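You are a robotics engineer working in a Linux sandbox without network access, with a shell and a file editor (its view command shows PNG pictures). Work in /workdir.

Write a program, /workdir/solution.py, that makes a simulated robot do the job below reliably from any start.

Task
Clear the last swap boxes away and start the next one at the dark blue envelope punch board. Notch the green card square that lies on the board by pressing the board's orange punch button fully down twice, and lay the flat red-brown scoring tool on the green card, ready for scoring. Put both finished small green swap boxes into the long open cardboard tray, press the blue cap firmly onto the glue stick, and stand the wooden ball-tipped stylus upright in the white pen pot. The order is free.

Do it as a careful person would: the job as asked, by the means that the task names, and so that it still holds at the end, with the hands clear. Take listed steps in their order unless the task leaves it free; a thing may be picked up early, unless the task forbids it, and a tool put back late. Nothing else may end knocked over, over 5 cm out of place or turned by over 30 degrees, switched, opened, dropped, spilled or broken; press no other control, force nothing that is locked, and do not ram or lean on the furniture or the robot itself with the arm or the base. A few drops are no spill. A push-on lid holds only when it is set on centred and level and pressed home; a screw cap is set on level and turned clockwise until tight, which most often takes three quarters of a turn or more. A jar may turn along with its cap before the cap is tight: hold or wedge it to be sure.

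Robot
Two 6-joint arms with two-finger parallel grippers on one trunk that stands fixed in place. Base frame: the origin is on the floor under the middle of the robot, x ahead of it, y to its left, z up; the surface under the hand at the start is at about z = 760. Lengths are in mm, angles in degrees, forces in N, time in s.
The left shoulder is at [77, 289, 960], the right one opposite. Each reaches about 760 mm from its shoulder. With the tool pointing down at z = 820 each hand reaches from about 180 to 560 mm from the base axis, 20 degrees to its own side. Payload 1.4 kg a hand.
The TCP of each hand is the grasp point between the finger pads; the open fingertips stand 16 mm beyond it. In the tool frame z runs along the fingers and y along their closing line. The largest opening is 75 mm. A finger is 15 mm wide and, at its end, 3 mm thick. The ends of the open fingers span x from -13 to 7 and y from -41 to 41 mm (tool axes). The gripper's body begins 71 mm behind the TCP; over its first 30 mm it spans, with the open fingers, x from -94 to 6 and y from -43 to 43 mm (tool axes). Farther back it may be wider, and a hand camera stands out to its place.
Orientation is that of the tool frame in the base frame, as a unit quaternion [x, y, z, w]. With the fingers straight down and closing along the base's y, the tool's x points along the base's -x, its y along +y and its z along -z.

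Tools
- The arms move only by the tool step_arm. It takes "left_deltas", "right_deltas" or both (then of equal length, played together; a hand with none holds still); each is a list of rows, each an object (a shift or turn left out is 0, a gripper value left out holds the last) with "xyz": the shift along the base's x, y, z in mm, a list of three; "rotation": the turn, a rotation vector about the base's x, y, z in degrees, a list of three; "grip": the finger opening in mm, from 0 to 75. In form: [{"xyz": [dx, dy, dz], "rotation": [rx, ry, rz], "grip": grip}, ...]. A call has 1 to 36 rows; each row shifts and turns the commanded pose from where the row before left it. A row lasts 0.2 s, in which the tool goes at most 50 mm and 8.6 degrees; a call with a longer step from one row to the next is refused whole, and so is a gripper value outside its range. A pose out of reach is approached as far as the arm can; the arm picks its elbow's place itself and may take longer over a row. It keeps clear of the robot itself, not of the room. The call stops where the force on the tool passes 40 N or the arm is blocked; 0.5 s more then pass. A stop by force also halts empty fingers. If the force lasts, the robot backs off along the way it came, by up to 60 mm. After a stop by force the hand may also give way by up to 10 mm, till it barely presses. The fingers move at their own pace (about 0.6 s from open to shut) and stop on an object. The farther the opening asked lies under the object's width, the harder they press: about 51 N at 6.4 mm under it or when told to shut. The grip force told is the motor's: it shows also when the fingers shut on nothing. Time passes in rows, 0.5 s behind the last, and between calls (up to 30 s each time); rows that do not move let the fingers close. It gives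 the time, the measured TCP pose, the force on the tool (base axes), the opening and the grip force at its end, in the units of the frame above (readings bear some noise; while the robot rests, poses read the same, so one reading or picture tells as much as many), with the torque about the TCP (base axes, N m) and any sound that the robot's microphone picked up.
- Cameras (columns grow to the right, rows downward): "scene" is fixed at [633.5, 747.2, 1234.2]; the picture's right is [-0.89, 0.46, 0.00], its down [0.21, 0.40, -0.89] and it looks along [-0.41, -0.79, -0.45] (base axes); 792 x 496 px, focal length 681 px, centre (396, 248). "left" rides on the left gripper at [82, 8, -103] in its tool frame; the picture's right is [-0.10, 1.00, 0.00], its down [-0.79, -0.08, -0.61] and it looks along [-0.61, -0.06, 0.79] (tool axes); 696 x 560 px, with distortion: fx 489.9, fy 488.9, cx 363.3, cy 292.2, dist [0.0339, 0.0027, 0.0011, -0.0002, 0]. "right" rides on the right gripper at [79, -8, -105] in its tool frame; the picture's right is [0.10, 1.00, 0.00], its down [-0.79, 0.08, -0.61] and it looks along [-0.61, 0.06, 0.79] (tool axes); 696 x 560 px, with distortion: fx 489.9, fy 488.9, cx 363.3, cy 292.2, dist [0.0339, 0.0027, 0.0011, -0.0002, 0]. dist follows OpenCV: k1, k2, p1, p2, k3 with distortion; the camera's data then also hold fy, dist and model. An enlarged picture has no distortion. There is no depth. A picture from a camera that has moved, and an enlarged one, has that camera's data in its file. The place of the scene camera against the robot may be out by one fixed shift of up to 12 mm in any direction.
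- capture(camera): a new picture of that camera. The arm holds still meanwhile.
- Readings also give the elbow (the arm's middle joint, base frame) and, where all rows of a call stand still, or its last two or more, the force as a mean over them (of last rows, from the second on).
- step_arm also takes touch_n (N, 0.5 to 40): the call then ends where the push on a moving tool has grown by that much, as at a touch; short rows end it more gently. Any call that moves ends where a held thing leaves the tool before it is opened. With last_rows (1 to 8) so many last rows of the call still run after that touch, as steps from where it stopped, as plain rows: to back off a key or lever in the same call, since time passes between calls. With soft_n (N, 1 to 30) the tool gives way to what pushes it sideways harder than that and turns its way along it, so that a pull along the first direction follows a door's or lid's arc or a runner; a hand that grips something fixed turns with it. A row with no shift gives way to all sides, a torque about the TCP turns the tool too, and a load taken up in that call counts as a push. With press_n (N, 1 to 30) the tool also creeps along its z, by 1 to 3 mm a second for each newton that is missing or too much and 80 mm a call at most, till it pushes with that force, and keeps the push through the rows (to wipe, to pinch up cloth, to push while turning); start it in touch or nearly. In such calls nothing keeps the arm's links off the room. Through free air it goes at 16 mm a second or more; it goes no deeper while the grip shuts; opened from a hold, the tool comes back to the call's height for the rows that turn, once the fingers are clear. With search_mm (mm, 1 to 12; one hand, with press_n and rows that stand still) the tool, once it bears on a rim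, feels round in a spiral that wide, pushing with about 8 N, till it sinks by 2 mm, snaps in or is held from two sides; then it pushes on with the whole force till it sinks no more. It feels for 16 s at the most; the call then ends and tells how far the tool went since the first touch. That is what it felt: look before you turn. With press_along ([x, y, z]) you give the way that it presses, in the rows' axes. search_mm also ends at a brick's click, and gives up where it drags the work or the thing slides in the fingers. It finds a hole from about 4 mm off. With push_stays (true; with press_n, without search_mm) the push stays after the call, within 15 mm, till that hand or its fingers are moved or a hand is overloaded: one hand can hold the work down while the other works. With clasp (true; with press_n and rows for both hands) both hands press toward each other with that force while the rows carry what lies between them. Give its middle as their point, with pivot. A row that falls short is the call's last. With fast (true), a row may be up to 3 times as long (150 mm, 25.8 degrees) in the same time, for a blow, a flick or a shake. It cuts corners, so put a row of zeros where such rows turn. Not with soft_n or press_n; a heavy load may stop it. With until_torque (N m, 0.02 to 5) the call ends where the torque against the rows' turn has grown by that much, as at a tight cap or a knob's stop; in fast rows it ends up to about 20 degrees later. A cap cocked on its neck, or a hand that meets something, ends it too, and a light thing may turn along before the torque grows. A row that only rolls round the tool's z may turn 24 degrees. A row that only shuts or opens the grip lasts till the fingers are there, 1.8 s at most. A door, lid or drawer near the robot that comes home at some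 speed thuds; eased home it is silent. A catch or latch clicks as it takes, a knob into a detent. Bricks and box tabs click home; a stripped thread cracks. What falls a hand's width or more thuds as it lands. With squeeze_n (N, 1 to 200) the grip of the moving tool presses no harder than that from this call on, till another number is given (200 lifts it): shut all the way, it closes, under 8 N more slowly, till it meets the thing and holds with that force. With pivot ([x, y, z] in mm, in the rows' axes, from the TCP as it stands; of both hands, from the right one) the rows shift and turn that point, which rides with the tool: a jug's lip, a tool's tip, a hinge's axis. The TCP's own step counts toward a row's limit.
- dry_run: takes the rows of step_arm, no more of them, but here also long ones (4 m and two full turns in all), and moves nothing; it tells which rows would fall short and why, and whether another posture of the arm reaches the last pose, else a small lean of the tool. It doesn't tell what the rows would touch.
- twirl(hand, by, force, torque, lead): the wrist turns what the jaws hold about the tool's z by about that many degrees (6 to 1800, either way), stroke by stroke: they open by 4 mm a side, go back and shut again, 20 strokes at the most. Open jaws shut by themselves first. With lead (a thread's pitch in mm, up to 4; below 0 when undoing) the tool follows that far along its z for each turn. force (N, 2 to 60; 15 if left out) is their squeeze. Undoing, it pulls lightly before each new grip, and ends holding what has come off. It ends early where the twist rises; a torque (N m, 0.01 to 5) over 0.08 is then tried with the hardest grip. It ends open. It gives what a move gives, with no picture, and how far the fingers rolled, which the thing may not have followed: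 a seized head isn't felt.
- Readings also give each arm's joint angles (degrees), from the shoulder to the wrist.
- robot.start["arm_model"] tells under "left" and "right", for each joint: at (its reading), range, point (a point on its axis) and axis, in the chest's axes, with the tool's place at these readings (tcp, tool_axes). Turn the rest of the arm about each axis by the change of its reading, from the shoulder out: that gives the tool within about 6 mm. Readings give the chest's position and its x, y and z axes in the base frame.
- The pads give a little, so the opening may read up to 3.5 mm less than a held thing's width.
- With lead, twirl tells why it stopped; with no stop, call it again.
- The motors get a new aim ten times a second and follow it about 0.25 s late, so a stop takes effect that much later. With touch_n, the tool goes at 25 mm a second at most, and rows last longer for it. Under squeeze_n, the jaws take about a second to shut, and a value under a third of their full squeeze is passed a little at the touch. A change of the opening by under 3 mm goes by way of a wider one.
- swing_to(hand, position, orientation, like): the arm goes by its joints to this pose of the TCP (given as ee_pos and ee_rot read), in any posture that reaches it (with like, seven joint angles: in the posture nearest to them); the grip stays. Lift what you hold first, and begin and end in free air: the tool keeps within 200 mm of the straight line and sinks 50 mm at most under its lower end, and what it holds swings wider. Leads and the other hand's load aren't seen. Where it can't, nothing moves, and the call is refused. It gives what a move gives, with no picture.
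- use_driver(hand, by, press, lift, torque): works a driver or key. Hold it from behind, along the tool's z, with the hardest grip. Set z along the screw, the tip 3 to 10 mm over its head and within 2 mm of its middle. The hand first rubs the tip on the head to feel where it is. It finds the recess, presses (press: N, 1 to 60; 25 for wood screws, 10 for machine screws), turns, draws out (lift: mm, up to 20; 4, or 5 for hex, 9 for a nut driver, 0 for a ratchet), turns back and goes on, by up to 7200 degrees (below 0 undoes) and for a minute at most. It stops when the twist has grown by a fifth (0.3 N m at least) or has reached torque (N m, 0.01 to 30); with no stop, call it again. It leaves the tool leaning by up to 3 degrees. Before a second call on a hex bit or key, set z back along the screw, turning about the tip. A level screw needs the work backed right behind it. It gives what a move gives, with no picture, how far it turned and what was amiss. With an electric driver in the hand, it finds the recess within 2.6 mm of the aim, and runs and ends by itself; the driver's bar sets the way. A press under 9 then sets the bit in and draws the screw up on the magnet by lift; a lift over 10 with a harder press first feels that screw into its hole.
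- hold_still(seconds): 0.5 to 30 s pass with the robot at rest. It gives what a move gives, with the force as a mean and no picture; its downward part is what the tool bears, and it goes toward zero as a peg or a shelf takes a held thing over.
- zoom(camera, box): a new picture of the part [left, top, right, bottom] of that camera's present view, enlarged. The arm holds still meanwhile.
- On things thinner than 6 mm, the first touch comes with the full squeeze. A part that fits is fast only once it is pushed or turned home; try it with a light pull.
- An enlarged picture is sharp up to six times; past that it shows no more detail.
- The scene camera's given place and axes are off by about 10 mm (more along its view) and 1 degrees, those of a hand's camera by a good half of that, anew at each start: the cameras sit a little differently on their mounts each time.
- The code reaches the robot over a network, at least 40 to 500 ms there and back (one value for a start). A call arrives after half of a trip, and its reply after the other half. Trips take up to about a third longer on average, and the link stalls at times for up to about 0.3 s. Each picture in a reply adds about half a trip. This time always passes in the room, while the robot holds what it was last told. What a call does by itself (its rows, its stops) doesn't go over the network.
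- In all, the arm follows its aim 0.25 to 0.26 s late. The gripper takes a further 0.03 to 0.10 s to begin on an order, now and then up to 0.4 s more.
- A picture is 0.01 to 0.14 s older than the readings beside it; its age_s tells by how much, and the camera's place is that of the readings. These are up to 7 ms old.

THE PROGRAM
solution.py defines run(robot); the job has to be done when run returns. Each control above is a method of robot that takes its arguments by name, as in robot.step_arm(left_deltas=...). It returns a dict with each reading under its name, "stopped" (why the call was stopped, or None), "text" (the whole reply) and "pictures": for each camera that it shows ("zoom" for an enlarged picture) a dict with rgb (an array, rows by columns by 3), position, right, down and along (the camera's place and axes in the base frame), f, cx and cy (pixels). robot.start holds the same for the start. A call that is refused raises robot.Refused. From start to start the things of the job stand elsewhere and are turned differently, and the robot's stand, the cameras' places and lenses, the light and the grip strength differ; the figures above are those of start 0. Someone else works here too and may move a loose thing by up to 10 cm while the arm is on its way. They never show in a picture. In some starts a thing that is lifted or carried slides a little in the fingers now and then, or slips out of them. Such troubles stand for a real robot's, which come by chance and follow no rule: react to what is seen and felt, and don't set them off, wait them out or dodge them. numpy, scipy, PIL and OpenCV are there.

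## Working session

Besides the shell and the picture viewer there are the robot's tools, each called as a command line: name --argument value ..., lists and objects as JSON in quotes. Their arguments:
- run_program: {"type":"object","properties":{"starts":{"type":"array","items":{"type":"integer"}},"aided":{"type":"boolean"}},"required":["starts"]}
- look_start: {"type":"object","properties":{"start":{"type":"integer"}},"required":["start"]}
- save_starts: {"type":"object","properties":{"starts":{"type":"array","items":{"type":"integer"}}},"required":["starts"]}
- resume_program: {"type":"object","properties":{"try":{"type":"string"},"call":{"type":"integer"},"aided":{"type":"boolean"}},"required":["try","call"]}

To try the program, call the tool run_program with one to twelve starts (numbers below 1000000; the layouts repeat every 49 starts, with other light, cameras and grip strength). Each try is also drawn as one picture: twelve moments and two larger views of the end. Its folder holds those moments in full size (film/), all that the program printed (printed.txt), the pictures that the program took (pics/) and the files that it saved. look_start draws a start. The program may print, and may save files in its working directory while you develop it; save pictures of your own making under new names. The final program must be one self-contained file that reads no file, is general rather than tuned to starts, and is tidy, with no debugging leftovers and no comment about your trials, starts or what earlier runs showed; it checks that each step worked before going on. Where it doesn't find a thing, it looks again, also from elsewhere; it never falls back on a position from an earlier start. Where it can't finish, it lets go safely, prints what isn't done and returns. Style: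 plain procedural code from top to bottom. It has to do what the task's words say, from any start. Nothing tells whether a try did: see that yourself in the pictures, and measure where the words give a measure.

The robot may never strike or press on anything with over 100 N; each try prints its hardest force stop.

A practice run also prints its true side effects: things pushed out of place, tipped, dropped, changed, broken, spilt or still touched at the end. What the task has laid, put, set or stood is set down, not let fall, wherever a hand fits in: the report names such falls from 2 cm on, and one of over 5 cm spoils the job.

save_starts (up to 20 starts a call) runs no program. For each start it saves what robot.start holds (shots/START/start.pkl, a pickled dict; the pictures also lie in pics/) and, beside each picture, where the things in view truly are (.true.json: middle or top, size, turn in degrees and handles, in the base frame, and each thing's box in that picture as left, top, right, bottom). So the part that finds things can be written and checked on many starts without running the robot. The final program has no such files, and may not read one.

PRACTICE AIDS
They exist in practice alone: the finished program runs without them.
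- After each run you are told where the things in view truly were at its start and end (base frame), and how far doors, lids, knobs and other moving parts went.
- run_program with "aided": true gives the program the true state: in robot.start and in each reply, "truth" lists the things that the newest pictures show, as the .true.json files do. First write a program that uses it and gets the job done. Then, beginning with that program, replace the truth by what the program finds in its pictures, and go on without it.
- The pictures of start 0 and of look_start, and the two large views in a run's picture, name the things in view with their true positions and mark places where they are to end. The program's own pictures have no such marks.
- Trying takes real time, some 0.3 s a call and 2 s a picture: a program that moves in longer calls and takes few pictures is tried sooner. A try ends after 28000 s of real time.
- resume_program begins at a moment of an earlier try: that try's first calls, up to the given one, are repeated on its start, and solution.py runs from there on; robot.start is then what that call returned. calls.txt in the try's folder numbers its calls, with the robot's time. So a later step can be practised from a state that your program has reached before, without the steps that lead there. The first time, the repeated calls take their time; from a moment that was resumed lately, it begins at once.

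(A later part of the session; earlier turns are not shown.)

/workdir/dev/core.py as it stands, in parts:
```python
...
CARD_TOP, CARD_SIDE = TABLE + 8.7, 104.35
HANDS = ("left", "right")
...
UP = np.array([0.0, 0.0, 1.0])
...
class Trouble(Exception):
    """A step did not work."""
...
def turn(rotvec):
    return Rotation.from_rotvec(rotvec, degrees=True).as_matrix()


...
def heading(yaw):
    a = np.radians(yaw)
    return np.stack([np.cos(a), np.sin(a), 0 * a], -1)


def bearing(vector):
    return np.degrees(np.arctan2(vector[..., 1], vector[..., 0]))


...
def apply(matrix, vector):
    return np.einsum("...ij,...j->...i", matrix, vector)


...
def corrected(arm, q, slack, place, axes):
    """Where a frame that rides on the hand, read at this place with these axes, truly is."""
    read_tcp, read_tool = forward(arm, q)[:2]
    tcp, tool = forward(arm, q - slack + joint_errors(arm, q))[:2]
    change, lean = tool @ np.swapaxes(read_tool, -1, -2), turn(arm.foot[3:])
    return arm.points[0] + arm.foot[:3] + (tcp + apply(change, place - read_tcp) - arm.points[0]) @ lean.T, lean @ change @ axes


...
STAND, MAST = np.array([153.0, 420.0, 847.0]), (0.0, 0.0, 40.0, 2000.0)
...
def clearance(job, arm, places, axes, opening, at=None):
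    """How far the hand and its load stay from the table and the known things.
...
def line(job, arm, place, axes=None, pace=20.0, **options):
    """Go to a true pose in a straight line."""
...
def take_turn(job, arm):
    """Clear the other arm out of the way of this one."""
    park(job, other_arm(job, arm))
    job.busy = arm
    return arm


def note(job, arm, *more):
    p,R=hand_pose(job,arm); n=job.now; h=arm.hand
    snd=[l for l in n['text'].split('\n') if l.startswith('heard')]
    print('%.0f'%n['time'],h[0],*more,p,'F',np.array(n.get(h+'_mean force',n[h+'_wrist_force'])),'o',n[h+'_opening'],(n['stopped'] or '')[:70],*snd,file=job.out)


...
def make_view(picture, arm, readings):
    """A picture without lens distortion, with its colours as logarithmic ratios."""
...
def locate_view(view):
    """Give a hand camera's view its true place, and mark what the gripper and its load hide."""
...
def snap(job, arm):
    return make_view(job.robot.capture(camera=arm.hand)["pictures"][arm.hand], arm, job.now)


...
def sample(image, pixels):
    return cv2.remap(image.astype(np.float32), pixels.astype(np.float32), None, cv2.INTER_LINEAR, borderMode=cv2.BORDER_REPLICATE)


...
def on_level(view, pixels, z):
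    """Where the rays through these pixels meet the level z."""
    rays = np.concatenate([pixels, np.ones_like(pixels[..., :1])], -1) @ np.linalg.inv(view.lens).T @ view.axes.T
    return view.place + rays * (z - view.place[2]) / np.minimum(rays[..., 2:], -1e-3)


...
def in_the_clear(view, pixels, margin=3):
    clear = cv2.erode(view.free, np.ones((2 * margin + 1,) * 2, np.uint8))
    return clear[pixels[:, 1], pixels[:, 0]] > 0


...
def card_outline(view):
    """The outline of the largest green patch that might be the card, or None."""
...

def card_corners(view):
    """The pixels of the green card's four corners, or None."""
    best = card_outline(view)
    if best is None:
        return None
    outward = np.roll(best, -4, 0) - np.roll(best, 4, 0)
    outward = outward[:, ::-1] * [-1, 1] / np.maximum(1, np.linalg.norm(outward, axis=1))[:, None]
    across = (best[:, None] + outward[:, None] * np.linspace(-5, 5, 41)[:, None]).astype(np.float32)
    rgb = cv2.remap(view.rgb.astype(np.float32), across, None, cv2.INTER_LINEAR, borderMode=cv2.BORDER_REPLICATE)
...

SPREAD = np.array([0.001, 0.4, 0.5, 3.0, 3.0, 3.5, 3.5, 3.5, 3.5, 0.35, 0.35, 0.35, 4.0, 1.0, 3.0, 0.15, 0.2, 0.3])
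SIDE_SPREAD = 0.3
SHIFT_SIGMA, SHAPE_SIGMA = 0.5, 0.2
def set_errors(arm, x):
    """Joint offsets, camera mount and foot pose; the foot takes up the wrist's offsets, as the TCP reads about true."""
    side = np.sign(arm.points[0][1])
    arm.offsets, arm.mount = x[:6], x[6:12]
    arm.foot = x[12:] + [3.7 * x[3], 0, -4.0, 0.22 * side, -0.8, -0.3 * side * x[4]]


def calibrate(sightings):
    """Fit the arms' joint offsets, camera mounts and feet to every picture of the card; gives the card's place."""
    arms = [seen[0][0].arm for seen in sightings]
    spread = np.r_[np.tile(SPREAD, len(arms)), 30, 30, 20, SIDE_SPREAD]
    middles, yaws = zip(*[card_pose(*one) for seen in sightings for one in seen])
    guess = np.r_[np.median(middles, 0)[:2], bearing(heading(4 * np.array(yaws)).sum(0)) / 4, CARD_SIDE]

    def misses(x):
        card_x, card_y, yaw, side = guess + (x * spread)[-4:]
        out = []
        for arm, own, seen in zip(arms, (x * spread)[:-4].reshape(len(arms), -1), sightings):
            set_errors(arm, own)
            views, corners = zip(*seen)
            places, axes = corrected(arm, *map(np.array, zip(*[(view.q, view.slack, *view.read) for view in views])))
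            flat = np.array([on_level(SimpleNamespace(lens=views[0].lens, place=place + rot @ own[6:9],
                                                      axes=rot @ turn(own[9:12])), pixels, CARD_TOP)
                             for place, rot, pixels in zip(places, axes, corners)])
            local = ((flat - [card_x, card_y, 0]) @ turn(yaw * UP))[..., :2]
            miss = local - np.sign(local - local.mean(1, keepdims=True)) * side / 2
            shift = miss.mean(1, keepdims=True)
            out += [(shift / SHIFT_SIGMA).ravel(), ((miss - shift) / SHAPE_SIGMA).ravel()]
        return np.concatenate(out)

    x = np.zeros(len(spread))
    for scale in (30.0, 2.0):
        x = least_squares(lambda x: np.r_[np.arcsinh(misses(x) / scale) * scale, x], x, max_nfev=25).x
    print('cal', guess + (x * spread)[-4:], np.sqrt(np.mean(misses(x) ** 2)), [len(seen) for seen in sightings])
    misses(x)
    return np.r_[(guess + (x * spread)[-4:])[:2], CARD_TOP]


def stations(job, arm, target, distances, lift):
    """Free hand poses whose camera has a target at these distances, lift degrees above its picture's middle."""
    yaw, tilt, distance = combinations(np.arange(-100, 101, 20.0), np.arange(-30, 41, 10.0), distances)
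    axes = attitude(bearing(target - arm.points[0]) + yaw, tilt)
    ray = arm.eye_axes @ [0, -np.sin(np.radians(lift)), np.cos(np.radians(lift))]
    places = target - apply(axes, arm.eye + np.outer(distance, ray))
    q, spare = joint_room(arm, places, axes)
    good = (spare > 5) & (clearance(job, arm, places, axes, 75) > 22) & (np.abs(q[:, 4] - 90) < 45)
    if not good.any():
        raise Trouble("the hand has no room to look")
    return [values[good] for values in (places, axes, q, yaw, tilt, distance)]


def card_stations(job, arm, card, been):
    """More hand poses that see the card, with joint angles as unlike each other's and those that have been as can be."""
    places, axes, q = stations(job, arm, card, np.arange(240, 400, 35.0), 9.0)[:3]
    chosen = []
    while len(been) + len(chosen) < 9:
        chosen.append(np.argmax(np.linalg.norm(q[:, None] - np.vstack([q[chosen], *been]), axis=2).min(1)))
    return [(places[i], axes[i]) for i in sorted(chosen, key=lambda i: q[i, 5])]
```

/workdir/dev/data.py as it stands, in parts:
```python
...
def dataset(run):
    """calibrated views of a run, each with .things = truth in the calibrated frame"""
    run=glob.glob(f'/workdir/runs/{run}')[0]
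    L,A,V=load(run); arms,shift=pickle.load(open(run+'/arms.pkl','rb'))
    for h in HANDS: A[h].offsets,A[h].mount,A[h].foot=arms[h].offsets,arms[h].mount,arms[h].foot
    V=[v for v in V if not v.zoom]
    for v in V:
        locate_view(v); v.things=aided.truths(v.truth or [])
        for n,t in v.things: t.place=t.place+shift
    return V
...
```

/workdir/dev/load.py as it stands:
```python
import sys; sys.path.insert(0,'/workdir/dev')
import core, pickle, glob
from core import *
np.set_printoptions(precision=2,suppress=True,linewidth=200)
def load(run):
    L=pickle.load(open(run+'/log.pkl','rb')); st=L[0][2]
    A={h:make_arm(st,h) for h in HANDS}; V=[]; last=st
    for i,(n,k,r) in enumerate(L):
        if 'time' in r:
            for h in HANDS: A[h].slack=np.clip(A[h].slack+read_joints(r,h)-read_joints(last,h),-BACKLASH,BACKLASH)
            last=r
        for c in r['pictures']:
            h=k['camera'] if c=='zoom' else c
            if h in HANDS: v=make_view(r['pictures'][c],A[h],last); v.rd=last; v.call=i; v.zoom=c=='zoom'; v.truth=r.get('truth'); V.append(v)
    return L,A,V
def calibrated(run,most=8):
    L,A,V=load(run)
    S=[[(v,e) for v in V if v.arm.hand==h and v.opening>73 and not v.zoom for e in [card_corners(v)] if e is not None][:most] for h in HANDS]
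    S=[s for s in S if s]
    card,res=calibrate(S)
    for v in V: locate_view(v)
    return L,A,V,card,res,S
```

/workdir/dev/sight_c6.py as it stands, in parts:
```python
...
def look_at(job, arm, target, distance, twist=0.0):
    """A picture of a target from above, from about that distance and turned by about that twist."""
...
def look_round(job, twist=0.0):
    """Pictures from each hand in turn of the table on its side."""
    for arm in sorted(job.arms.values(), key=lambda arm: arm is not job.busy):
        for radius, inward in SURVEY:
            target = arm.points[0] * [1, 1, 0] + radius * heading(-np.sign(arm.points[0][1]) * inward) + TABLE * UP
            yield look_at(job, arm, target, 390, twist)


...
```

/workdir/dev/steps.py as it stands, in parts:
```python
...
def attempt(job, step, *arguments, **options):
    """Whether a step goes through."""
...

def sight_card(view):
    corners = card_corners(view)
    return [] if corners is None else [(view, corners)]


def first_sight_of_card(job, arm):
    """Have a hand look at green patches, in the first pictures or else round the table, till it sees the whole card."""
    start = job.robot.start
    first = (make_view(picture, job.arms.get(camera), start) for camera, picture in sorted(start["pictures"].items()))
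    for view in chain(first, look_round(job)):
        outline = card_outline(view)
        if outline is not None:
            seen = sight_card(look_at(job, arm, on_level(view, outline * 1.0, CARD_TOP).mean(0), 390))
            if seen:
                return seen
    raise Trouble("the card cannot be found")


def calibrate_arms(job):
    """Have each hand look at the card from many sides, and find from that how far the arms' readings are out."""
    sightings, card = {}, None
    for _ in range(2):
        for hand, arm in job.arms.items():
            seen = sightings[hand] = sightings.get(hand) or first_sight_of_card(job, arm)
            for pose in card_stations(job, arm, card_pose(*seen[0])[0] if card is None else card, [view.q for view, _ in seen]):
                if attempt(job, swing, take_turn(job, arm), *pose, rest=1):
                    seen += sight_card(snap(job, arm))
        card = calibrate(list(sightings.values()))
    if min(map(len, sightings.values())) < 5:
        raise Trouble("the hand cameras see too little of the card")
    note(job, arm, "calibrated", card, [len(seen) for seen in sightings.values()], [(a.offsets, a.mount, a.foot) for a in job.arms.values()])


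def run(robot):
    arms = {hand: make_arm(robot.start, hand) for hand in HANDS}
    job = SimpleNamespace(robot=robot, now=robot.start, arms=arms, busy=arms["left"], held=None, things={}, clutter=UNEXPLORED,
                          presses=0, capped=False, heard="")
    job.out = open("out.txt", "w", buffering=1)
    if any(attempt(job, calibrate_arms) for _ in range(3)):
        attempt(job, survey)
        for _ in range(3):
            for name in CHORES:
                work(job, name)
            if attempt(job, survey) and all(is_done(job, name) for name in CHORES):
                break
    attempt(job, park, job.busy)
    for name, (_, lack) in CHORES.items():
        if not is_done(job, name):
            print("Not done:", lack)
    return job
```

```bash
cd /workdir; ulimit -v 3000000; sed -i 's/^def load(run):/def load(run,until=1e9):/; s/^        for c in r\[.pictures.\]:/        if last["time"]>until: break\n        for c in r["pictures"]:/' dev/load.py
sed -i "s|L,A,V=load('/workdir/runs/'+run); t=\(.*\)|t=\1; L,A,V=load('/workdir/runs/'+run,t+1); del L|; s/del L,V/del V/" dev/t_calres.py; cat dev/t_calres.py | head -8
timeout 200 python dev/t_calway.py; timeout 200 python dev/t_calres.py 032_start31 031_start34
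```

```text
import sys; sys.path.insert(0,'/workdir/dev')
from load import *
np.set_printoptions(precision=1,suppress=True,linewidth=200)
for run in sys.argv[1:]:
    t=[float(l.split()[0]) for l in open(f'/workdir/runs/{run}/out.txt') if 'calibrated' in l][0]; L,A,V=load('/workdir/runs/'+run,t+1); del L
    V=[v for v in V if 0<v.rd['time']<=t+0.6]
    S=[[(v,e) for v in V if v.arm.hand==h for e in [card_corners(v)] if e is not None] for h in HANDS]
    card=calibrate(S); print(run,len(V))
31 left [168.  21. 975.] [ 97. -17. 134.  66. 120.  96.] [ 66.   5.  98.  78. 100. 105.] [(-52, 184), (-45, 184), (-40, 184), (-62, 184), (-34, 184), (-52, 184), (-21, 184), (-52, 184), (-13, 184)]
31 right [163.  92. 902.] [ 79. -13. 132.  36. 108.  35.] [ 77.  28.  85.  61. 110.  76.] [(-36, 156), (-38, 156), (-40, 156), (-30, 156), (-42, 156), (-21, 156), (-45, 156), (-32, 156), (-45, 156)]
3 left [174.  22. 976.] [ 96. -17. 134.  66. 120.  96.] [ 65.   6.  98.  78. 100. 105.] [(-50, 185), (-42, 185), (-37, 185), (-65, 185), (-31, 185), (-52, 185), (-19, 185), (-55, 185), (-9, 185)]
3 right [167.  96. 902.] [ 79. -12. 131.  35. 108.  34.] [ 77.  30.  83.  62. 110.  76.] [(-33, 156), (-35, 156), (-37, 156), (-26, 156), (-40, 156), (-17, 156), (-41, 156), (-28, 156), (-44, 156)]
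2 right [207.  54. 902.] [ 73. -18. 135.  38. 109.  37.] [ 70.  24.  92.  59. 110.  77.] [(-3, 191), (-5, 191), (-6, 191), (2, 191), (-8, 191), (9, 191), (-10, 191), (0, 191), (-10, 191)]
2 left [162.  17. 976.] [ 99. -17. 133.  66. 120.  96.] [ 68.   6.  98.  78. 100. 105.] [(-58, 186), (-50, 186), (-45, 186), (-57, 186), (-39, 186), (-53, 186), (-25, 186), (-47, 186), (-19, 186)]
2 right [155.  98. 897.] [ 73.  -9. 129.  35. 108.  33.] [ 83.  31.  84.  63. 120.  87.] [(-29, 136), (-33, 136), (-37, 136), (-14, 136), (-44, 136), (3, 136), (-52, 136), (-18, 136), (-55, 136)]
cal [284.4  51.3  -0.7 104.3] 2.1253819082454033 [5, 7]
032_start31 22
   left 3 [42.9 12.6 86.  81.  89.7 -1.1] [0.4 0.3] [-0.2 -0.2 -0.4 -0. ]
   left 5 [   2.1   11.4  106.7   70.3   61.2 -108. ] NONE
   left 7 [ 73.1  21.9 104.6  61.9 118.9 -72.7] [-0.2 -0.1] [-0.2 -0.1  0.   0.5]
   left 9 [ 27.5  -5.6 109.1  70.9  81.4 -60.1] [ 0.3 -0.7] [-0.1  0.1 -0.2  0.3]
   left 11 [ 14.7 -32.4 147.   45.2  66.3 -49.4] [-1.  -0.1] [-0.1 -0.4 -0.  -0.2]
   left 13 [ 22.8  19.5 107.5  61.5  61.   72.5] [ 0.1 -0.1] [-0.1  0.1 -0.   0.2]
   left 15 [ 76.7  15.3  98.2  72.7 108.8 109.6] NONE
   right 18 [55.3 14.6 80.4 74.9 89.5 -1.3] [0.6 0.6] [-0.1 -0.2 -0.2  0. ]
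   right 20 [  59.6   47.7   53.2   78.4   90.5 -100.7] [0.5 0.2] [0.6 0.  0.  0.5]
   right 22 [ 29.2  10.4 108.1  50.2  61.9 -68.4] [-0.3 -0.1] [ 1.6  0.3 -4.3  0.3]
   right 24 [ 57.8  41.9  56.5  81.   89.9 -42.5] [0.2 0.3] [ 0.3 -0.2  0.   0.3]
   right 26 [ 51.   12.  108.5  41.1  80.4 -27.6] [ 0.1 -1.2] [ 0.  -0.4 -0.1  0.1]
   right 28 [ 78.6 -12.4 131.7  35.3 108.   34.7] NONE
   right 30 [62.8 36.2 59.3 83.8 89.4 42.7] [-1.  0.] [-0.3 -0.3 -0.3  0.1]
   right 32 [ 77.   29.5  83.6  61.8 109.4  75.7] [0.3 0.5] [0.1 0.1 0.1 0.2]
   right 34 [ 63.3  45.8  49.7  83.2  89.9 103.4] [-0.2  0. ] [ 0.  -0.  -0.3  0.3]
   left 37 [   3.4   13.1  106.    69.9   61.  -105.4] NONE
   left 39 [   3.8   13.1  105.8   70.3   61.1 -104.9] NONE
   left 41 [   3.5   13.1  105.8   70.3   61.1 -105.2] NONE
   left 43 [   3.1   13.   105.8   70.3   61.1 -105.3] NONE
   right 47 [  46.7   40.6   54.2   81.3   80.5 -114.1] NONE
   right 49 [ 81.5 -18.  138.1  29.7 110.3  36.6] NONE
cal [334.5  50.4  -0.1 104.5] 4.205321049569903 [9, 9]
031_start34 19
   left 3 [40.5 18.1 79.  82.6 89.8 -1. ] [0.2 0.3] [ 0.   0.  -0.   0.2]
   left 5 [   0.2   18.4   98.2   69.2   60.5 -101.9] [-1.2 -0.4] [-7.3  0.7  1.3  0.3]
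   left 7 [ 62.6  29.4  92.2  64.  119.3 -76.6] [0.  0.2] [ 0.2  0.1 -0.   0.4]
   left 9 [ 26.7   6.3 103.4  63.4  82.1 -53.4] [-0.  -0.6] [ 0.   0.1 -0.   0.6]
   left 11 [ 15.2 -22.2 142.5  36.5  69.2 -41.3] [-0.5  0.6] [-0.1 -0.1 -0.   0.2]
   left 13 [ 56.1   0.1 104.2  69.6  98.4  55.2] [ 0.6 -0.2] [0.2 0.2 0.5 0.2]
   left 15 [18.5 27.8 94.7 63.6 60.9 76.3] [-0.2  0.2] [-0.1  0.2  0.1  0.2]
   left 17 [ 81.9  14.  103.6  68.1 119.2 102.9] [-1.1 -0.1] [-0.1  0.2  0.4  0.2]
   right 20 [51.9 16.7 76.8 75.7 89.5 -1.3] [ 0.4 -0.3] [0.1 0.1 0.1 0.1]
   right 22 [ 59.7  51.9  45.9  80.8 100.  -95.2] [0.1 0.5] [-0.4  0.1 -0.1  0.3]
   right 24 [ 22.9  36.2  71.6  72.3  59.6 -91.3] NONE
   right 26 [ 25.1  13.8 104.2  50.   62.1 -66.6] [-0.3  1.4] [ 0.9  0.7 -2.   0.5]
   right 28 [ 53.6  50.4  47.8  80.9  89.9 -41.2] [ 0.4 -0.8] [ 0.1 -0.1 -0.   0.3]
   right 30 [ 51.8 -14.4 134.1  29.4  88.7  -2. ] [-0.6 -0.8] [ 0.2 -0.4  0.2 -0.1]
   right 32 [54.8 49.1 50.7 79.4 90.  40.2] [-1.  0.] [-0.3  0.1  0.1  0.3]
   right 34 [ 82.3   9.2 109.7  47.7 117.5  64.8] [0.2 1.2] [0.1 0.4 0.4 0.9]
   right 36 [ 55.6  51.5  46.4  81.1  90.2 101.3] [-0.1  0.8] [0.2 0.  0.2 0.4]
   left 39 [ 83.8  -8.9 127.   54.9 119.9  81.5] [ 5.4 -0.4] [-10.3   0.3 -10.8   0.4]
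   right 42 [34.6 38.2 77.4 64.2 59.3 79.6] [ 0.5 -0.8] [0.1 0.2 0.1 0.4]
```

```bash
cd /workdir; ulimit -v 3000000; cat > /tmp/v1.py <<'E'
import sys; sys.path.insert(0,'/workdir/dev')
from load import *
ims=[]
for run,calls in (('032_start31',(5,15,22,28,47)),('031_start34',(5,24,26,39))):
    L,A,V=load('/workdir/runs/'+run,135); del L
    for v in V:
        if v.call in calls:
            im=v.rgb.copy(); im[v.free==0]=im[v.free==0]//2+[60,0,0]
            e=card_corners(v)
            if e is not None: cv2.polylines(im,[e.astype(np.int32)],True,(255,255,0),1)
            cv2.putText(im,'%s %d'%(run,v.call),(5,20),0,0.7,(255,255,255),2); ims.append(cv2.resize(im,None,fx=0.8,fy=0.8,interpolation=cv2.INTER_AREA))
    del V
cv2.imwrite('/workdir/view/cal_bad.png',np.vstack([np.hstack(ims[i:i+3]) for i in (0,3,6)])[...,::-1])
E
timeout 200 python /tmp/v1.py
```

```text
(no output)
```

View /workdir/view/cal_bad.png

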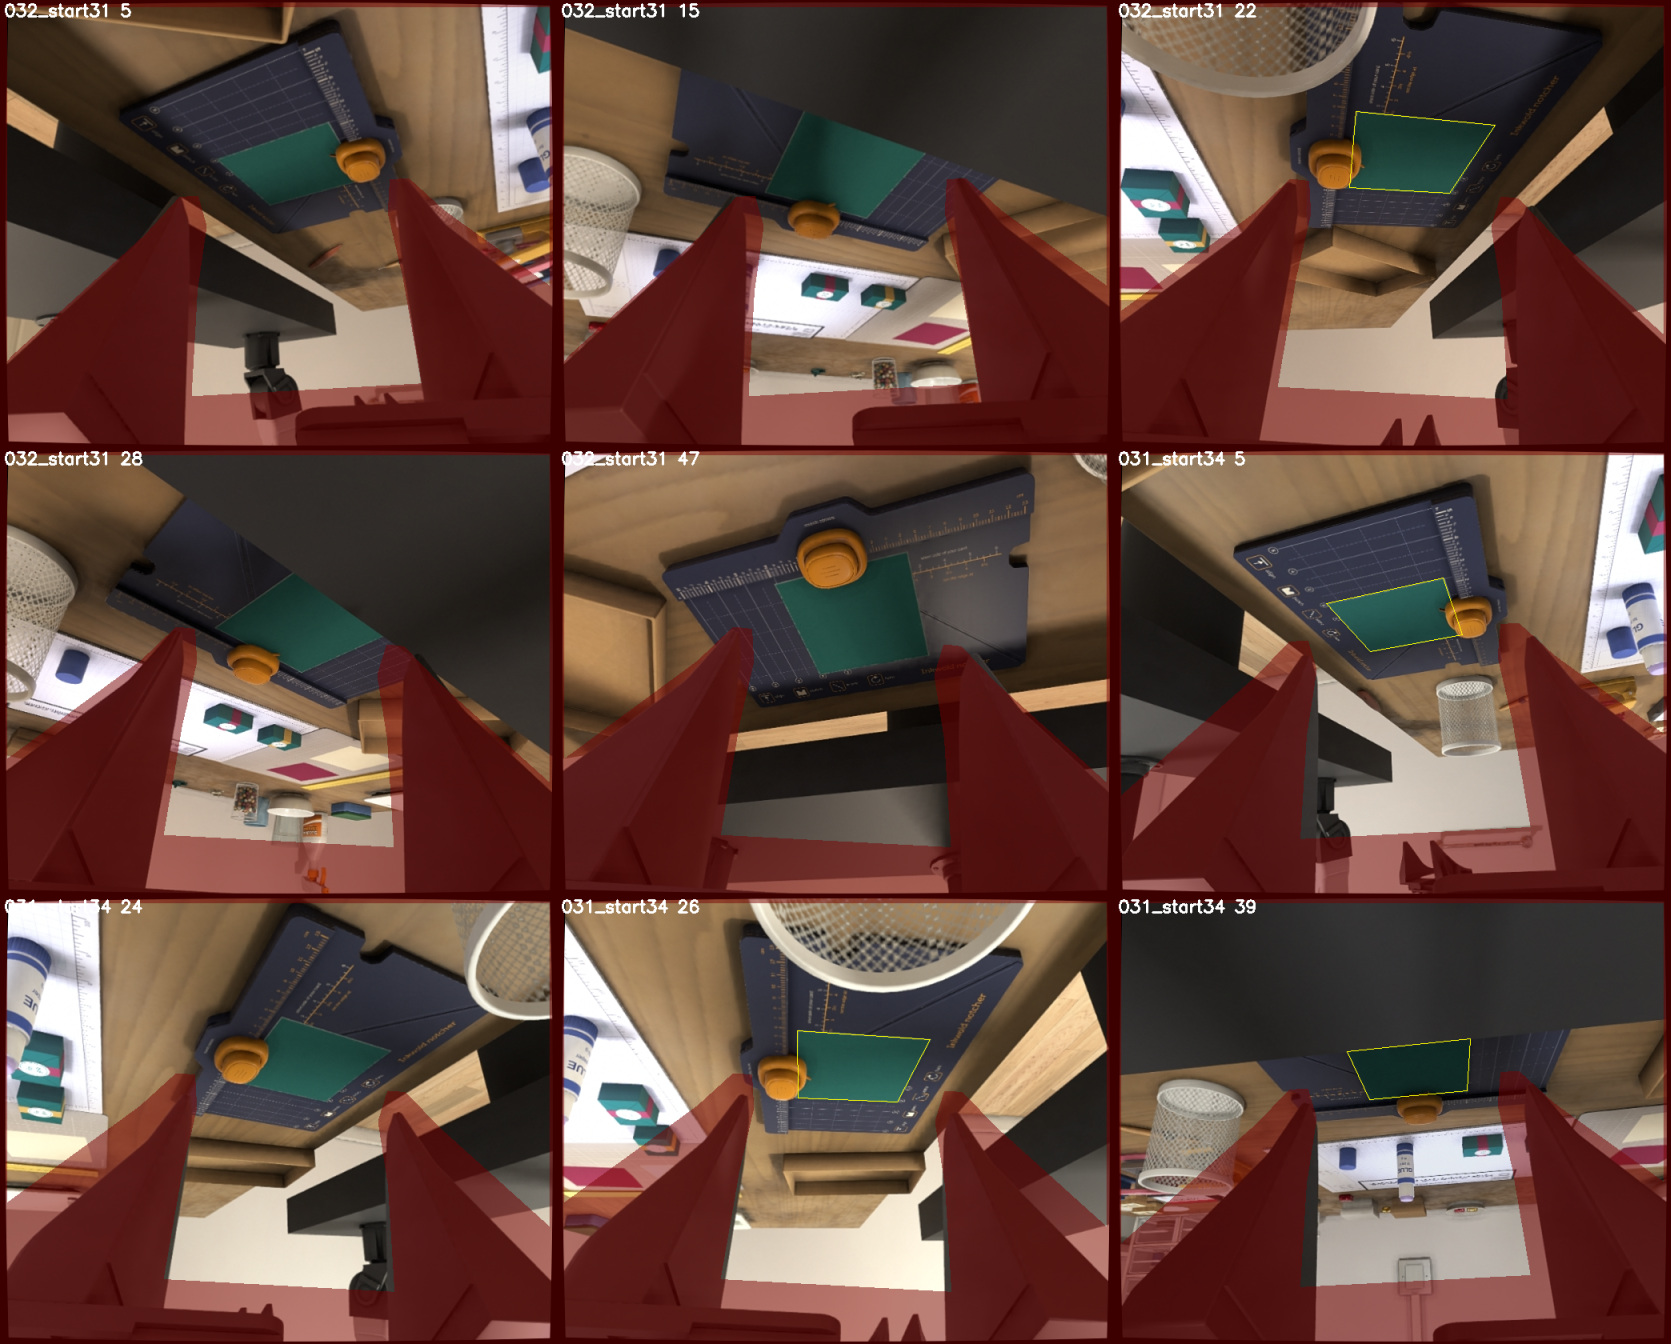

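```bash
cd /workdir; ulimit -v 3000000; python - <<'E'
s=open('dev/core.py').read()
a=s.index("def card_corners(view):"); b=s.index("SPREAD = np.array(")
s=s[:a]+'''def card_sighting(view):
    """The green card's middle and yaw by this view, and for each side the pixels of the ends of its visible part; or None."""
    best = card_outline(view)
    if best is None:
        return None
    outward = np.roll(best, -4, 0) - np.roll(best, 4, 0)
    outward = outward[:, ::-1] * [-1, 1] / np.maximum(1, np.linalg.norm(outward, axis=1))[:, None]
    rgb = sample(view.rgb, best[:, None] + outward[:, None] * np.linspace(-5, 5, 41)[:, None])
    green = rgb[..., 1] - rgb[..., 0]
    inside, outside = green[:, :6].mean(1), green[:, -6:].mean(1)
    share = ((green - outside[:, None]) / np.maximum(inside - outside, 1)[:, None]).clip(0, 1).mean(1)
    on_board = rgb[:, -6:, 2].mean(1) > 0.9 * rgb[:, -6:, 1].mean(1)
    edge = (best + outward * (10.25 * share[:, None] - 5.125))[on_board & in_the_clear(view, best, 5)]
    if len(edge) < 100:
        return None
    flat = on_level(view, edge, CARD_TOP)
    run = flat[8:] - flat[:-8]
    yaw = bearing(heading(4 * bearing(run[np.linalg.norm(run, axis=1) < 15])).sum(0)) / 4
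    normals, ends = heading(yaw + np.arange(0, 360, 90)), []
    for normal in normals:
        out = flat[4:-4] @ normal
        side = edge[4:-4][(out > out.max() - 9) & (np.abs(run @ normal) < 0.3 * np.linalg.norm(run, axis=1))]
        if len(side) < 12:
            return None
        along, middle = cv2.fitLine(side.astype(np.float32), cv2.DIST_HUBER, 0.5, 0.01, 0.001).reshape(2, 2)
        ends.append(middle + np.outer(np.percentile((side - middle) @ along, [8, 92]), along))
    outs = (on_level(view, np.array(ends), CARD_TOP).mean(1) * normals).sum(1)
    if np.abs(np.log((outs[:2] + outs[2:]) / CARD_SIDE)).max() > 0.25:
        return None
    return SimpleNamespace(view=view, ends=ends, middle=outs @ normals / 2 + CARD_TOP * UP, yaw=yaw)


'''+s[b:]
a=s.index("def calibrate(sightings):"); b=s.index("def stations(")
s=s[:a]+'''def calibrate(sightings):
    """Fit the arms' joint offsets, camera mounts and feet to each arm's sightings of the card; gives the card's place."""
    arms, every = [seen[0].view.arm for seen in sightings], sum(sightings, [])
    spread = np.r_[np.tile(SPREAD, len(arms)), 30, 30, 20, SIDE_SPREAD]
    yaw = bearing(heading(4 * np.array([one.yaw for one in every])).sum(0)) / 4
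    guess = np.r_[np.median([one.middle for one in every], 0)[:2], yaw, CARD_SIDE]

    def misses(x):
        card_x, card_y, yaw, side = guess + (x * spread)[-4:]
        out = []
        for arm, own, seen in zip(arms, (x * spread)[:-4].reshape(len(arms), -1), sightings):
            set_errors(arm, own)
            places, axes = corrected(arm, *map(np.array, zip(*[(one.view.q, one.view.slack, *one.view.read) for one in seen])))
            for one, place, rot in zip(seen, places + axes @ own[6:9], axes @ turn(own[9:12])):
                flat = on_level(SimpleNamespace(lens=one.view.lens, place=place, axes=rot), np.array(one.ends), CARD_TOP)
                normals = heading(yaw + 90 * (np.arange(4) + np.round((one.yaw - yaw) / 90)))
                miss = apply(flat - [card_x, card_y, 0], normals) - side / 2
                shift = (miss[:2] - miss[2:]).mean(1) / 2
                out += [shift / SHIFT_SIGMA, (miss - np.r_[shift, -shift][:, None]).ravel() / SHAPE_SIGMA]
        return np.concatenate(out)

    x = np.zeros(len(spread))
    for scale in (30.0, 2.0):
        x = least_squares(lambda x: np.r_[np.arcsinh(misses(x) / scale) * scale, x], x, max_nfev=25).x
    print('cal', guess + (x * spread)[-4:], np.sqrt(np.mean(misses(x) ** 2)), [len(seen) for seen in sightings])
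    misses(x)
    return np.r_[(guess + (x * spread)[-4:])[:2], CARD_TOP]


'''+s[b:]
s=s.replace('''    good = (spare > 5) & (clearance(job, arm, places, axes, 75) > 22) & (np.abs(q[:, 4] - 90) < 45)
''','''    behind = np.array([max(target[0] - 70, STAND[0] + 10), 0, target[2]])
    over_stand = np.cross(places + axes @ arm.eye - behind, STAND - behind)[:, 1] < 0
    good = (spare > 5) & (clearance(job, arm, places, axes, 75) > 22) & (np.abs(q[:, 4] - 90) < 45) & over_stand
''')
a=s.index("def card_stations(")
s=s[:a]+'''def card_stations(job, arm, card, been, count):
    """Hand poses that see the card, with joint angles as unlike each other's and those that have been as can be."""
    places, axes, q = stations(job, arm, card, np.arange(240, 400, 35.0), 9.0)[:3]
    chosen = []
    for _ in range(count):
        chosen.append(np.argmax(np.linalg.norm(q[:, None] - np.array(been), axis=2).min(1)))
        been.append(q[chosen[-1]])
    return [(places[i], axes[i]) for i in sorted(chosen, key=lambda i: q[i, 5])]
'''
open('dev/core.py','w').write(s)

s=open('dev/steps.py').read()
a=s.index("def sight_card(view):"); b=s.index("def run(robot):")
s=s[:a]+'''def first_sight_of_card(job, arm):
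    """Have a hand look at green patches, in the first pictures or else round the table, till it sees the whole card."""
    start = job.robot.start
    first = (make_view(picture, job.arms.get(camera), start) for camera, picture in sorted(start["pictures"].items()))
    for view in chain(first, look_round(job)):
        outline = card_outline(view)
        if outline is not None and (seen := card_sighting(look_at(job, arm, on_level(view, outline * 1.0, CARD_TOP).mean(0), 390))):
            return seen
    raise Trouble("the card cannot be found")


def calibrate_arms(job):
    """Have each hand look at the card from many sides, and find from that how far the arms' readings are out."""
    sightings, been, card = {}, {}, None
    for _ in range(2):
        for hand, arm in job.arms.items():
            seen = sightings[hand] = sightings.get(hand) or [first_sight_of_card(job, arm)]
            tried = been.setdefault(hand, [seen[0].view.q])
            for pose in card_stations(job, arm, seen[0].middle if card is None else card, tried, 9 - len(seen)):
                if attempt(job, swing, take_turn(job, arm), *pose, rest=1):
                    seen += filter(None, [card_sighting(snap(job, arm))])
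        card = calibrate(list(sightings.values()))
    if min(map(len, sightings.values())) < 5:
        raise Trouble("the hand cameras see too little of the card")
    note(job, arm, "calibrated", card, [len(seen) for seen in sightings.values()], [(a.offsets, a.mount, a.foot) for a in job.arms.values()])


'''+s[b:]
open('dev/steps.py','w').write(s)
E
cat > dev/t_calres.py <<'E'
import sys,time; sys.path.insert(0,'/workdir/dev')
from load import *
np.set_printoptions(precision=1,suppress=True,linewidth=200)
for run in sys.argv[1:]:
    t=[float(l.split()[0]) for l in open(f'/workdir/runs/{run}/out.txt') if 'calibrated' in l][0]; L,A,V=load('/workdir/runs/'+run,t+1); del L
    V=[v for v in V if 0<v.rd['time']<=t+0.6]
    S=[[e for v in V if v.arm.hand==h for e in [card_sighting(v)] if e is not None] for h in HANDS]
    t0=time.time(); card=calibrate(S); print(run,len(V),'%.1fs'%(time.time()-t0))
    for v in V:
        locate_view(v); e=card_sighting(v)
        behind = np.array([max(card[0] - 70, STAND[0] + 10), 0, card[2]]); ok=np.cross(v.place - behind, STAND - behind)[1] < 0
        if e is None: print('  ',v.arm.hand,v.call,v.q,ok,'NONE'); continue
        f=on_level(v,np.array(e.ends),CARD_TOP); m=apply(f-card,heading(e.yaw+np.arange(4)*90.))-52.17; sh=(m[:2]-m[2:]).mean(1)/2; m=m-np.r_[sh,-sh][:,None]
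        if not ok or abs(sh).max()>1 or abs(m).max()>0.5: print('  ',v.arm.hand,v.call,v.q,ok,sh,m.ravel())
    del V
E
timeout 300 python dev/t_calres.py 032_start31 031_start34 032_start3 032_start1 032_start14
```

```text
cal [286.   52.4   0.  104.3] 2.398718981212979 [11, 10]
032_start31 22 7.4s
   left 11 [ 14.7 -32.4 147.   45.2  66.3 -49.4] True [-1.2  0.4] [-0.1 -0.1  0.1  0.1 -0.1 -0.1  0.2 -0.1]
   left 15 [ 76.7  15.3  98.2  72.7 108.8 109.6] True [1.5 0.1] [-0.8 -0.1  0.6  0.1 -0.3 -0.6  0.2  0.5]
   right 22 [ 29.2  10.4 108.1  50.2  61.9 -68.4] True [-0.3 -1.1] [-3.3  1.4  0.3 -0.1 -1.2 -0.6 -0.   0.2]
   right 28 [ 78.6 -12.4 131.7  35.3 108.   34.7] True [ 2.7 -0.4] [-2.  -2.4 -0.4 -0.1 -2.2 -2.1 -0.1 -0.4]
   right 30 [62.8 36.2 59.3 83.8 89.4 42.7] True [-1.4  0.4] [-0.2 -0.2 -0.2  0.1 -0.2 -0.2 -0.1 -0. ]
   right 32 [ 77.   29.5  83.6  61.8 109.4  75.7] True [0.3 1.2] [0.3 0.1 0.2 0.3 0.1 0.3 0.2 0.3]
   right 47 [  46.7   40.6   54.2   81.3   80.5 -114.1] True [-1.2 -0.1] [ 0.1  0.3 -0.1  0.2  0.1  0.3 -0.1  0.3]
   right 49 [ 81.5 -18.  138.1  29.7 110.3  36.6] False NONE
cal [334.6  50.4  -0.  104.5] 4.06785226388284 [9, 10]
031_start34 19 6.3s
   left 5 [   0.2   18.4   98.2   69.2   60.5 -101.9] True [-0.1 -0.4] [ 1.2 -1.9  0.2  0.1 -0.3 -0.5  0.   0.3]
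   left 17 [ 81.9  14.  103.6  68.1 119.2 102.9] True [-1.1 -0.1] [-0.   0.2  0.1  0.1  0.   0.2  0.1  0.2]
   right 26 [ 25.1  13.8 104.2  50.   62.1 -66.6] True [-0.3  0.7] [ 1.  -1.6  0.3  0.2 -0.4 -0.3  0.2  0.3]
   right 32 [54.8 49.1 50.7 79.4 90.  40.2] True [-1.1  0. ] [-0.2  0.   0.   0.2 -0.1 -0.   0.1  0.1]
   right 34 [ 82.3   9.2 109.7  47.7 117.5  64.8] True [0.2 1.4] [0.  0.2 0.2 0.6 0.2 0.1 0.4 0.4]
   left 39 [ 83.8  -8.9 127.   54.9 119.9  81.5] True [ 5.4 -0.4] [-5.1 -5.4  0.2  0.2 -5.2 -5.3  0.2  0.2]
cal [336.   50.2  -0.2 103.9] 0.9098226684641455 [10, 10]
032_start3 20 5.7s
   left 5 [   0.8   16.   100.7   69.3   60.6 -103.6] True [-1.3  0. ] [ 1.7 -5.2 -0.3 -0.2 -1.5 -2.  -0.2 -0.3]
   left 11 [ 15.6 -25.1 143.4  38.9  68.5 -42.9] True [-1.   0.1] [-0.5  0.  -0.2 -0.3  0.  -0.6 -0.1 -0.5]
   right 22 [  49.    42.1   55.5   82.    90.  -103.2] True [0.5 0.1] [-0.5 -0.4 -0.3 -0.2 -0.4 -0.5 -0.3 -0.2]
   right 24 [ 18.8   6.  112.6  51.4  61.  -71. ] True [-0.1  0.6] [ 0.4 -1.5 -0.1 -0.1 -0.6 -0.5 -0.2  0. ]
   right 28 [ 51.2   3.1 118.5  37.5  89.7  -1.6] True [-0.9 -0.2] [-0.2 -0.4 -0.3 -0.3 -0.5 -0.1 -0.4 -0.2]
   left 37 [  29.7   32.2   75.9   78.2   78.9 -113.5] True [0.3 0.1] [-0.5 -0.3 -0.2 -0.3 -0.4 -0.5 -0.2 -0.3]
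   left 39 [  6.1  18.7 102.7  64.6  58.7 -97.5] True [-1.1 -0.4] [ 1.8 -5.2 -0.  -0.2 -1.5 -1.9 -0.  -0.2]
   right 42 [  48.5   45.9   49.7   85.    88.6 -103. ] True [ 0.8 -0.4] [-0.6 -0.4 -0.2 -0.3 -0.4 -0.5 -0.4 -0.1]
cal [334.1  49.4  -0.  104.1] 0.7647541645119736 [10, 10]
032_start1 20 6.2s
   left 5 [   0.6   16.1  100.6   69.    60.8 -103.1] True [-0.1 -0.1] [ 1.2 -2.4 -0.  -0.2 -0.5 -0.8 -0.  -0.2]
   left 9 [ 27.9   4.4 105.5  64.   82.3 -53.4] True [ 1.  -1.1] [ 0.1 -0.2  0.1  0.1 -0.1 -0.   0.3 -0.1]
   left 11 [ 14.6 -24.4 143.   38.9  68.3 -42.7] True [-1.1  0.4] [-0.2 -0.2 -0.1 -0.2 -0.1 -0.3  0.  -0.4]
   right 26 [ 19.    6.9 111.8  51.1  61.2 -70.7] True [0.2 0.3] [ 0.1 -0.6  0.1 -0.1 -0.3 -0.2 -0.1  0.1]
   right 32 [ 72.  -16.4 134.1  37.2 108.8  36.1] True [-1.1 -0.2] [-0.1 -0.2 -0.4  0.1 -0.3 -0.   0.  -0.3]
   right 34 [64.3 14.6 87.4 71.2 98.1 52.1] True [0.3 1.3] [-0.  -0.1 -0.  -0.1 -0.2 -0.  -0.1 -0. ]
cal [331.8   5.   -0.1 104.4] 0.629624425225611 [10, 10]
032_start14 20 4.4s
   right 22 [46.2  2.9 92.7 73.2 89.3 -1.9] True [1.2 0.4] [ 0.1 -0.   0.1  0.1  0.   0.1  0.1  0.2]
```

```bash
cd /workdir; ulimit -v 3000000; cat > /tmp/v1.py <<'E'
import sys; sys.path.insert(0,'/workdir/dev')
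from load import *
ims=[]; keep=[]
for run,calls in (('032_start31',(15,22,28)),('031_start34',(5,39)),('032_start3',(5,))):
    L,A,V=load('/workdir/runs/'+run,135); del L
    arms,_=pickle.load(open('/workdir/runs/'+run+'/arms.pkl','rb'))
    for h in HANDS: A[h].offsets,A[h].mount,A[h].foot=arms[h].offsets,arms[h].mount,arms[h].foot
    for v in V:
        if v.call in calls:
            locate_view(v); e=card_sighting(v); c=np.mean(e.ends,(0,1)).astype(int); k=3
            print(run,v.call,v.place,on_level(v,np.array(e.ends),CARD_TOP)[2].ravel())
            im=cv2.resize(v.rgb[c[1]-80:c[1]+80,c[0]-100:c[0]+100],None,fx=k,fy=k,interpolation=cv2.INTER_CUBIC)
            for a,b in e.ends: cv2.line(im,tuple(((a-c+[100.5,80.5])*k).astype(int)),tuple(((b-c+[100.5,80.5])*k).astype(int)),(255,255,0),1)
            cv2.putText(im,'%s %d'%(run,v.call),(5,20),0,0.7,(255,255,255),2); ims.append(im)
    del V
cv2.imwrite('/workdir/view/cal_bad.png',np.vstack([np.hstack(ims[i:i+3]) for i in (0,3)])[...,::-1])
E
timeout 200 python /tmp/v1.py
```

```text
032_start31 15 [ 51.7  -60.96 992.66] [235.07   9.46 768.7  236.41  94.51 768.7 ]
032_start31 22 [ 362.76 -218.09  960.73] [233.24  90.06 768.7  232.03  10.44 768.7 ]
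032_start31 28 [  74.76 -132.79  960.3 ] [235.81   5.34 768.7  235.81  80.7  768.7 ]
031_start34 5 [422.15 369.87 961.42] [282.58  91.02 768.7  282.68  12.33 768.7 ]
031_start34 39 [ 14.39  75.87 959.69] [292.89   9.26 768.7  293.05  87.79 768.7 ]
032_start3 5 [417.71 380.02 979.8 ] [284.32  89.96 768.7  284.35  12.44 768.7 ]
```

View /workdir/view/cal_bad.png

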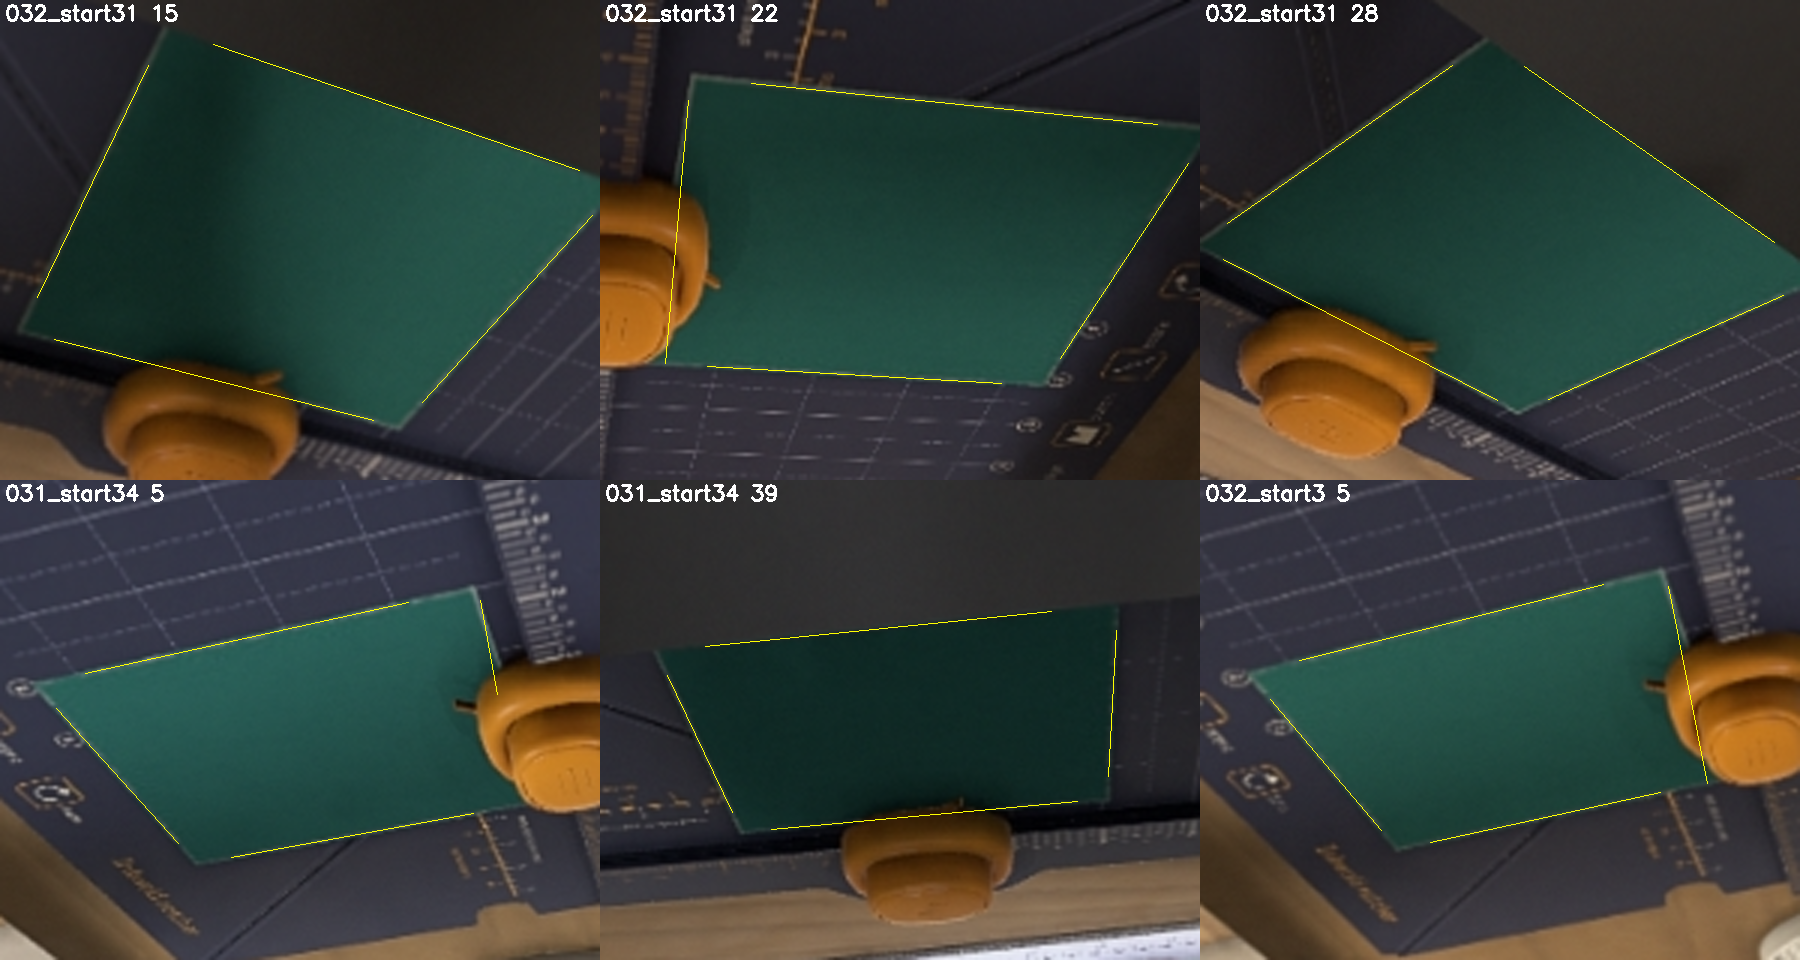

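```bash
cd /workdir; ulimit -v 3000000; python - <<'E'
s=open('dev/core.py').read()
a=s.index("    on_board = rgb[:, -6:, 2].mean(1) > 0.9"); b=s.index("        if len(side) < 12:")
s=s[:a]+'''    edge = best + outward * (10.25 * share[:, None] - 5.125)
    flat = on_level(view, edge, CARD_TOP)
    run = np.roll(flat, -4, 0) - np.roll(flat, 4, 0)
    plain = (rgb[:, -6:, 2].mean(1) > 0.9 * rgb[:, -6:, 1].mean(1)) & in_the_clear(view, best, 5)
    plain &= np.roll(plain, 4) & np.roll(plain, -4)
    if plain.sum() < 100:
        return None
    yaw = bearing(heading(4 * bearing(run[plain])).sum(0)) / 4
    normals, ends = heading(yaw + np.arange(0, 360, 90)), []
    for normal in normals:
        out = flat @ normal
        side = edge[plain & (out > out.max() - 9) & (np.abs(run @ normal) < 0.3 * np.linalg.norm(run, axis=1))]
'''+s[b:]
s=s.replace('''    behind = np.array([max(target[0] - 70, STAND[0] + 10), 0, target[2]])
    over_stand = np.cross(places + axes @ arm.eye - behind, STAND - behind)[:, 1] < 0
''','''    behind = np.array([max(target[0] - 70, STAND[0] + 20), 0, target[2]])
    over_stand = np.cross(places + axes @ arm.eye - behind, STAND + 12 - behind)[:, 1] < 0
''')
open('dev/core.py','w').write(s)
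s=open('dev/t_calres.py').read()
s=s.replace("    S=[[e for","    card=[e for v in V[:1] for e in [card_sighting(v)]][0].middle\n    V=[v for v in V if np.cross(v.place - [card[0]-70,0,768], STAND+12 - [card[0]-70,0,768])[1] < 0]\n    S=[[e for")
open('dev/t_calres.py','w').write(s)
E
timeout 300 python dev/t_calres.py 032_start31 031_start31 031_start34 032_start3 032_start1 032_start14
```

```text
cal [286.1  51.4  -0.1 104.5] 0.7447885109376026 [10, 8]
032_start31 18 5.4s
   right 47 [  46.7   40.6   54.2   81.3   80.5 -114.1] True [-1.8  0.1] [ 0.2  0.5  0.1  0.3  0.3  0.4 -0.   0.4]
cal [286.2  51.3  -0.1 104.3] 0.6338027502778382 [10, 8]
031_start31 20 4.9s
   right 23 [ 29.2  10.3 108.2  50.2  61.5 -68.5] True [-0.7 -2.7] [-0.4 -0.6 -0.1 -0.7 -1.1  0.  -0.5 -0.3]
   right 27 [ 57.4 -19.3 137.1  31.2  88.1  -2.5] True [-3.  -4.8] [-0.2 -0.4 -1.1 -1.4 -0.2 -0.4 -1.2 -1.2]
   right 45 [  46.6   41.5   52.2   81.2   80.1 -114.1] True [-1.8 -0.2] [ 0.   0.2  0.2  0.1  0.1  0.1 -0.1  0.3]
cal [335.7  50.2  -0.  104.4] 0.5548018574405154 [7, 9]
031_start34 16 6.4s
cal [336.3  50.3  -0.2 103.9] 0.7339166664997024 [10, 9]
032_start3 19 5.1s
   left 5 [   0.8   16.   100.7   69.3   60.6 -103.6] True [0.1 0. ] [-0.3 -0.3 -0.2 -0.2 -0.  -0.6 -0.2 -0.3]
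   left 11 [ 15.6 -25.1 143.4  38.9  68.5 -42.9] True [-1.1  0.2] [-0.5  0.  -0.2 -0.3  0.1 -0.6 -0.  -0.5]
   right 22 [  49.    42.1   55.5   82.    90.  -103.2] True [0.3 0.2] [-0.5 -0.3 -0.2 -0.2 -0.3 -0.5 -0.4 -0.1]
   right 30 [ 73.4 -17.8 135.1  37.6 109.5  37. ] True [-1.   0.1] [-0.2 -0.3 -0.3 -0.1 -0.5 -0.  -0.1 -0.2]
   left 39 [  6.1  18.7 102.7  64.6  58.7 -97.5] True [ 0.3 -0.4] [-0.3 -0.3  0.  -0.2 -0.1 -0.5  0.  -0.2]
   right 42 [  48.5   45.9   49.7   85.    88.6 -103. ] True [ 0.5 -0.4] [-0.6 -0.3 -0.2 -0.3 -0.4 -0.5 -0.4 -0.1]
cal [334.2  49.5  -0.  104.1] 0.7477302854119469 [9, 10]
032_start1 19 4.8s
   left 9 [ 27.9   4.4 105.5  64.   82.3 -53.4] True [ 0.9 -1.1] [ 0.1 -0.2  0.1  0.1 -0.1 -0.   0.3 -0.1]
   left 11 [ 14.6 -24.4 143.   38.9  68.3 -42.7] True [-1.2  0.4] [-0.2 -0.1 -0.2 -0.2 -0.1 -0.3  0.  -0.5]
   right 32 [ 72.  -16.4 134.1  37.2 108.8  36.1] True [-1.1 -0.1] [-0.2 -0.2 -0.4  0.  -0.4 -0.  -0.  -0.3]
   right 34 [64.3 14.6 87.4 71.2 98.1 52.1] True [0.2 1.3] [-0.  -0.2 -0.  -0.1 -0.2 -0.  -0.1 -0. ]
cal [331.4   4.7  -0.2 104.2] 0.5689157373426565 [8, 9]
032_start14 17 3.3s
```

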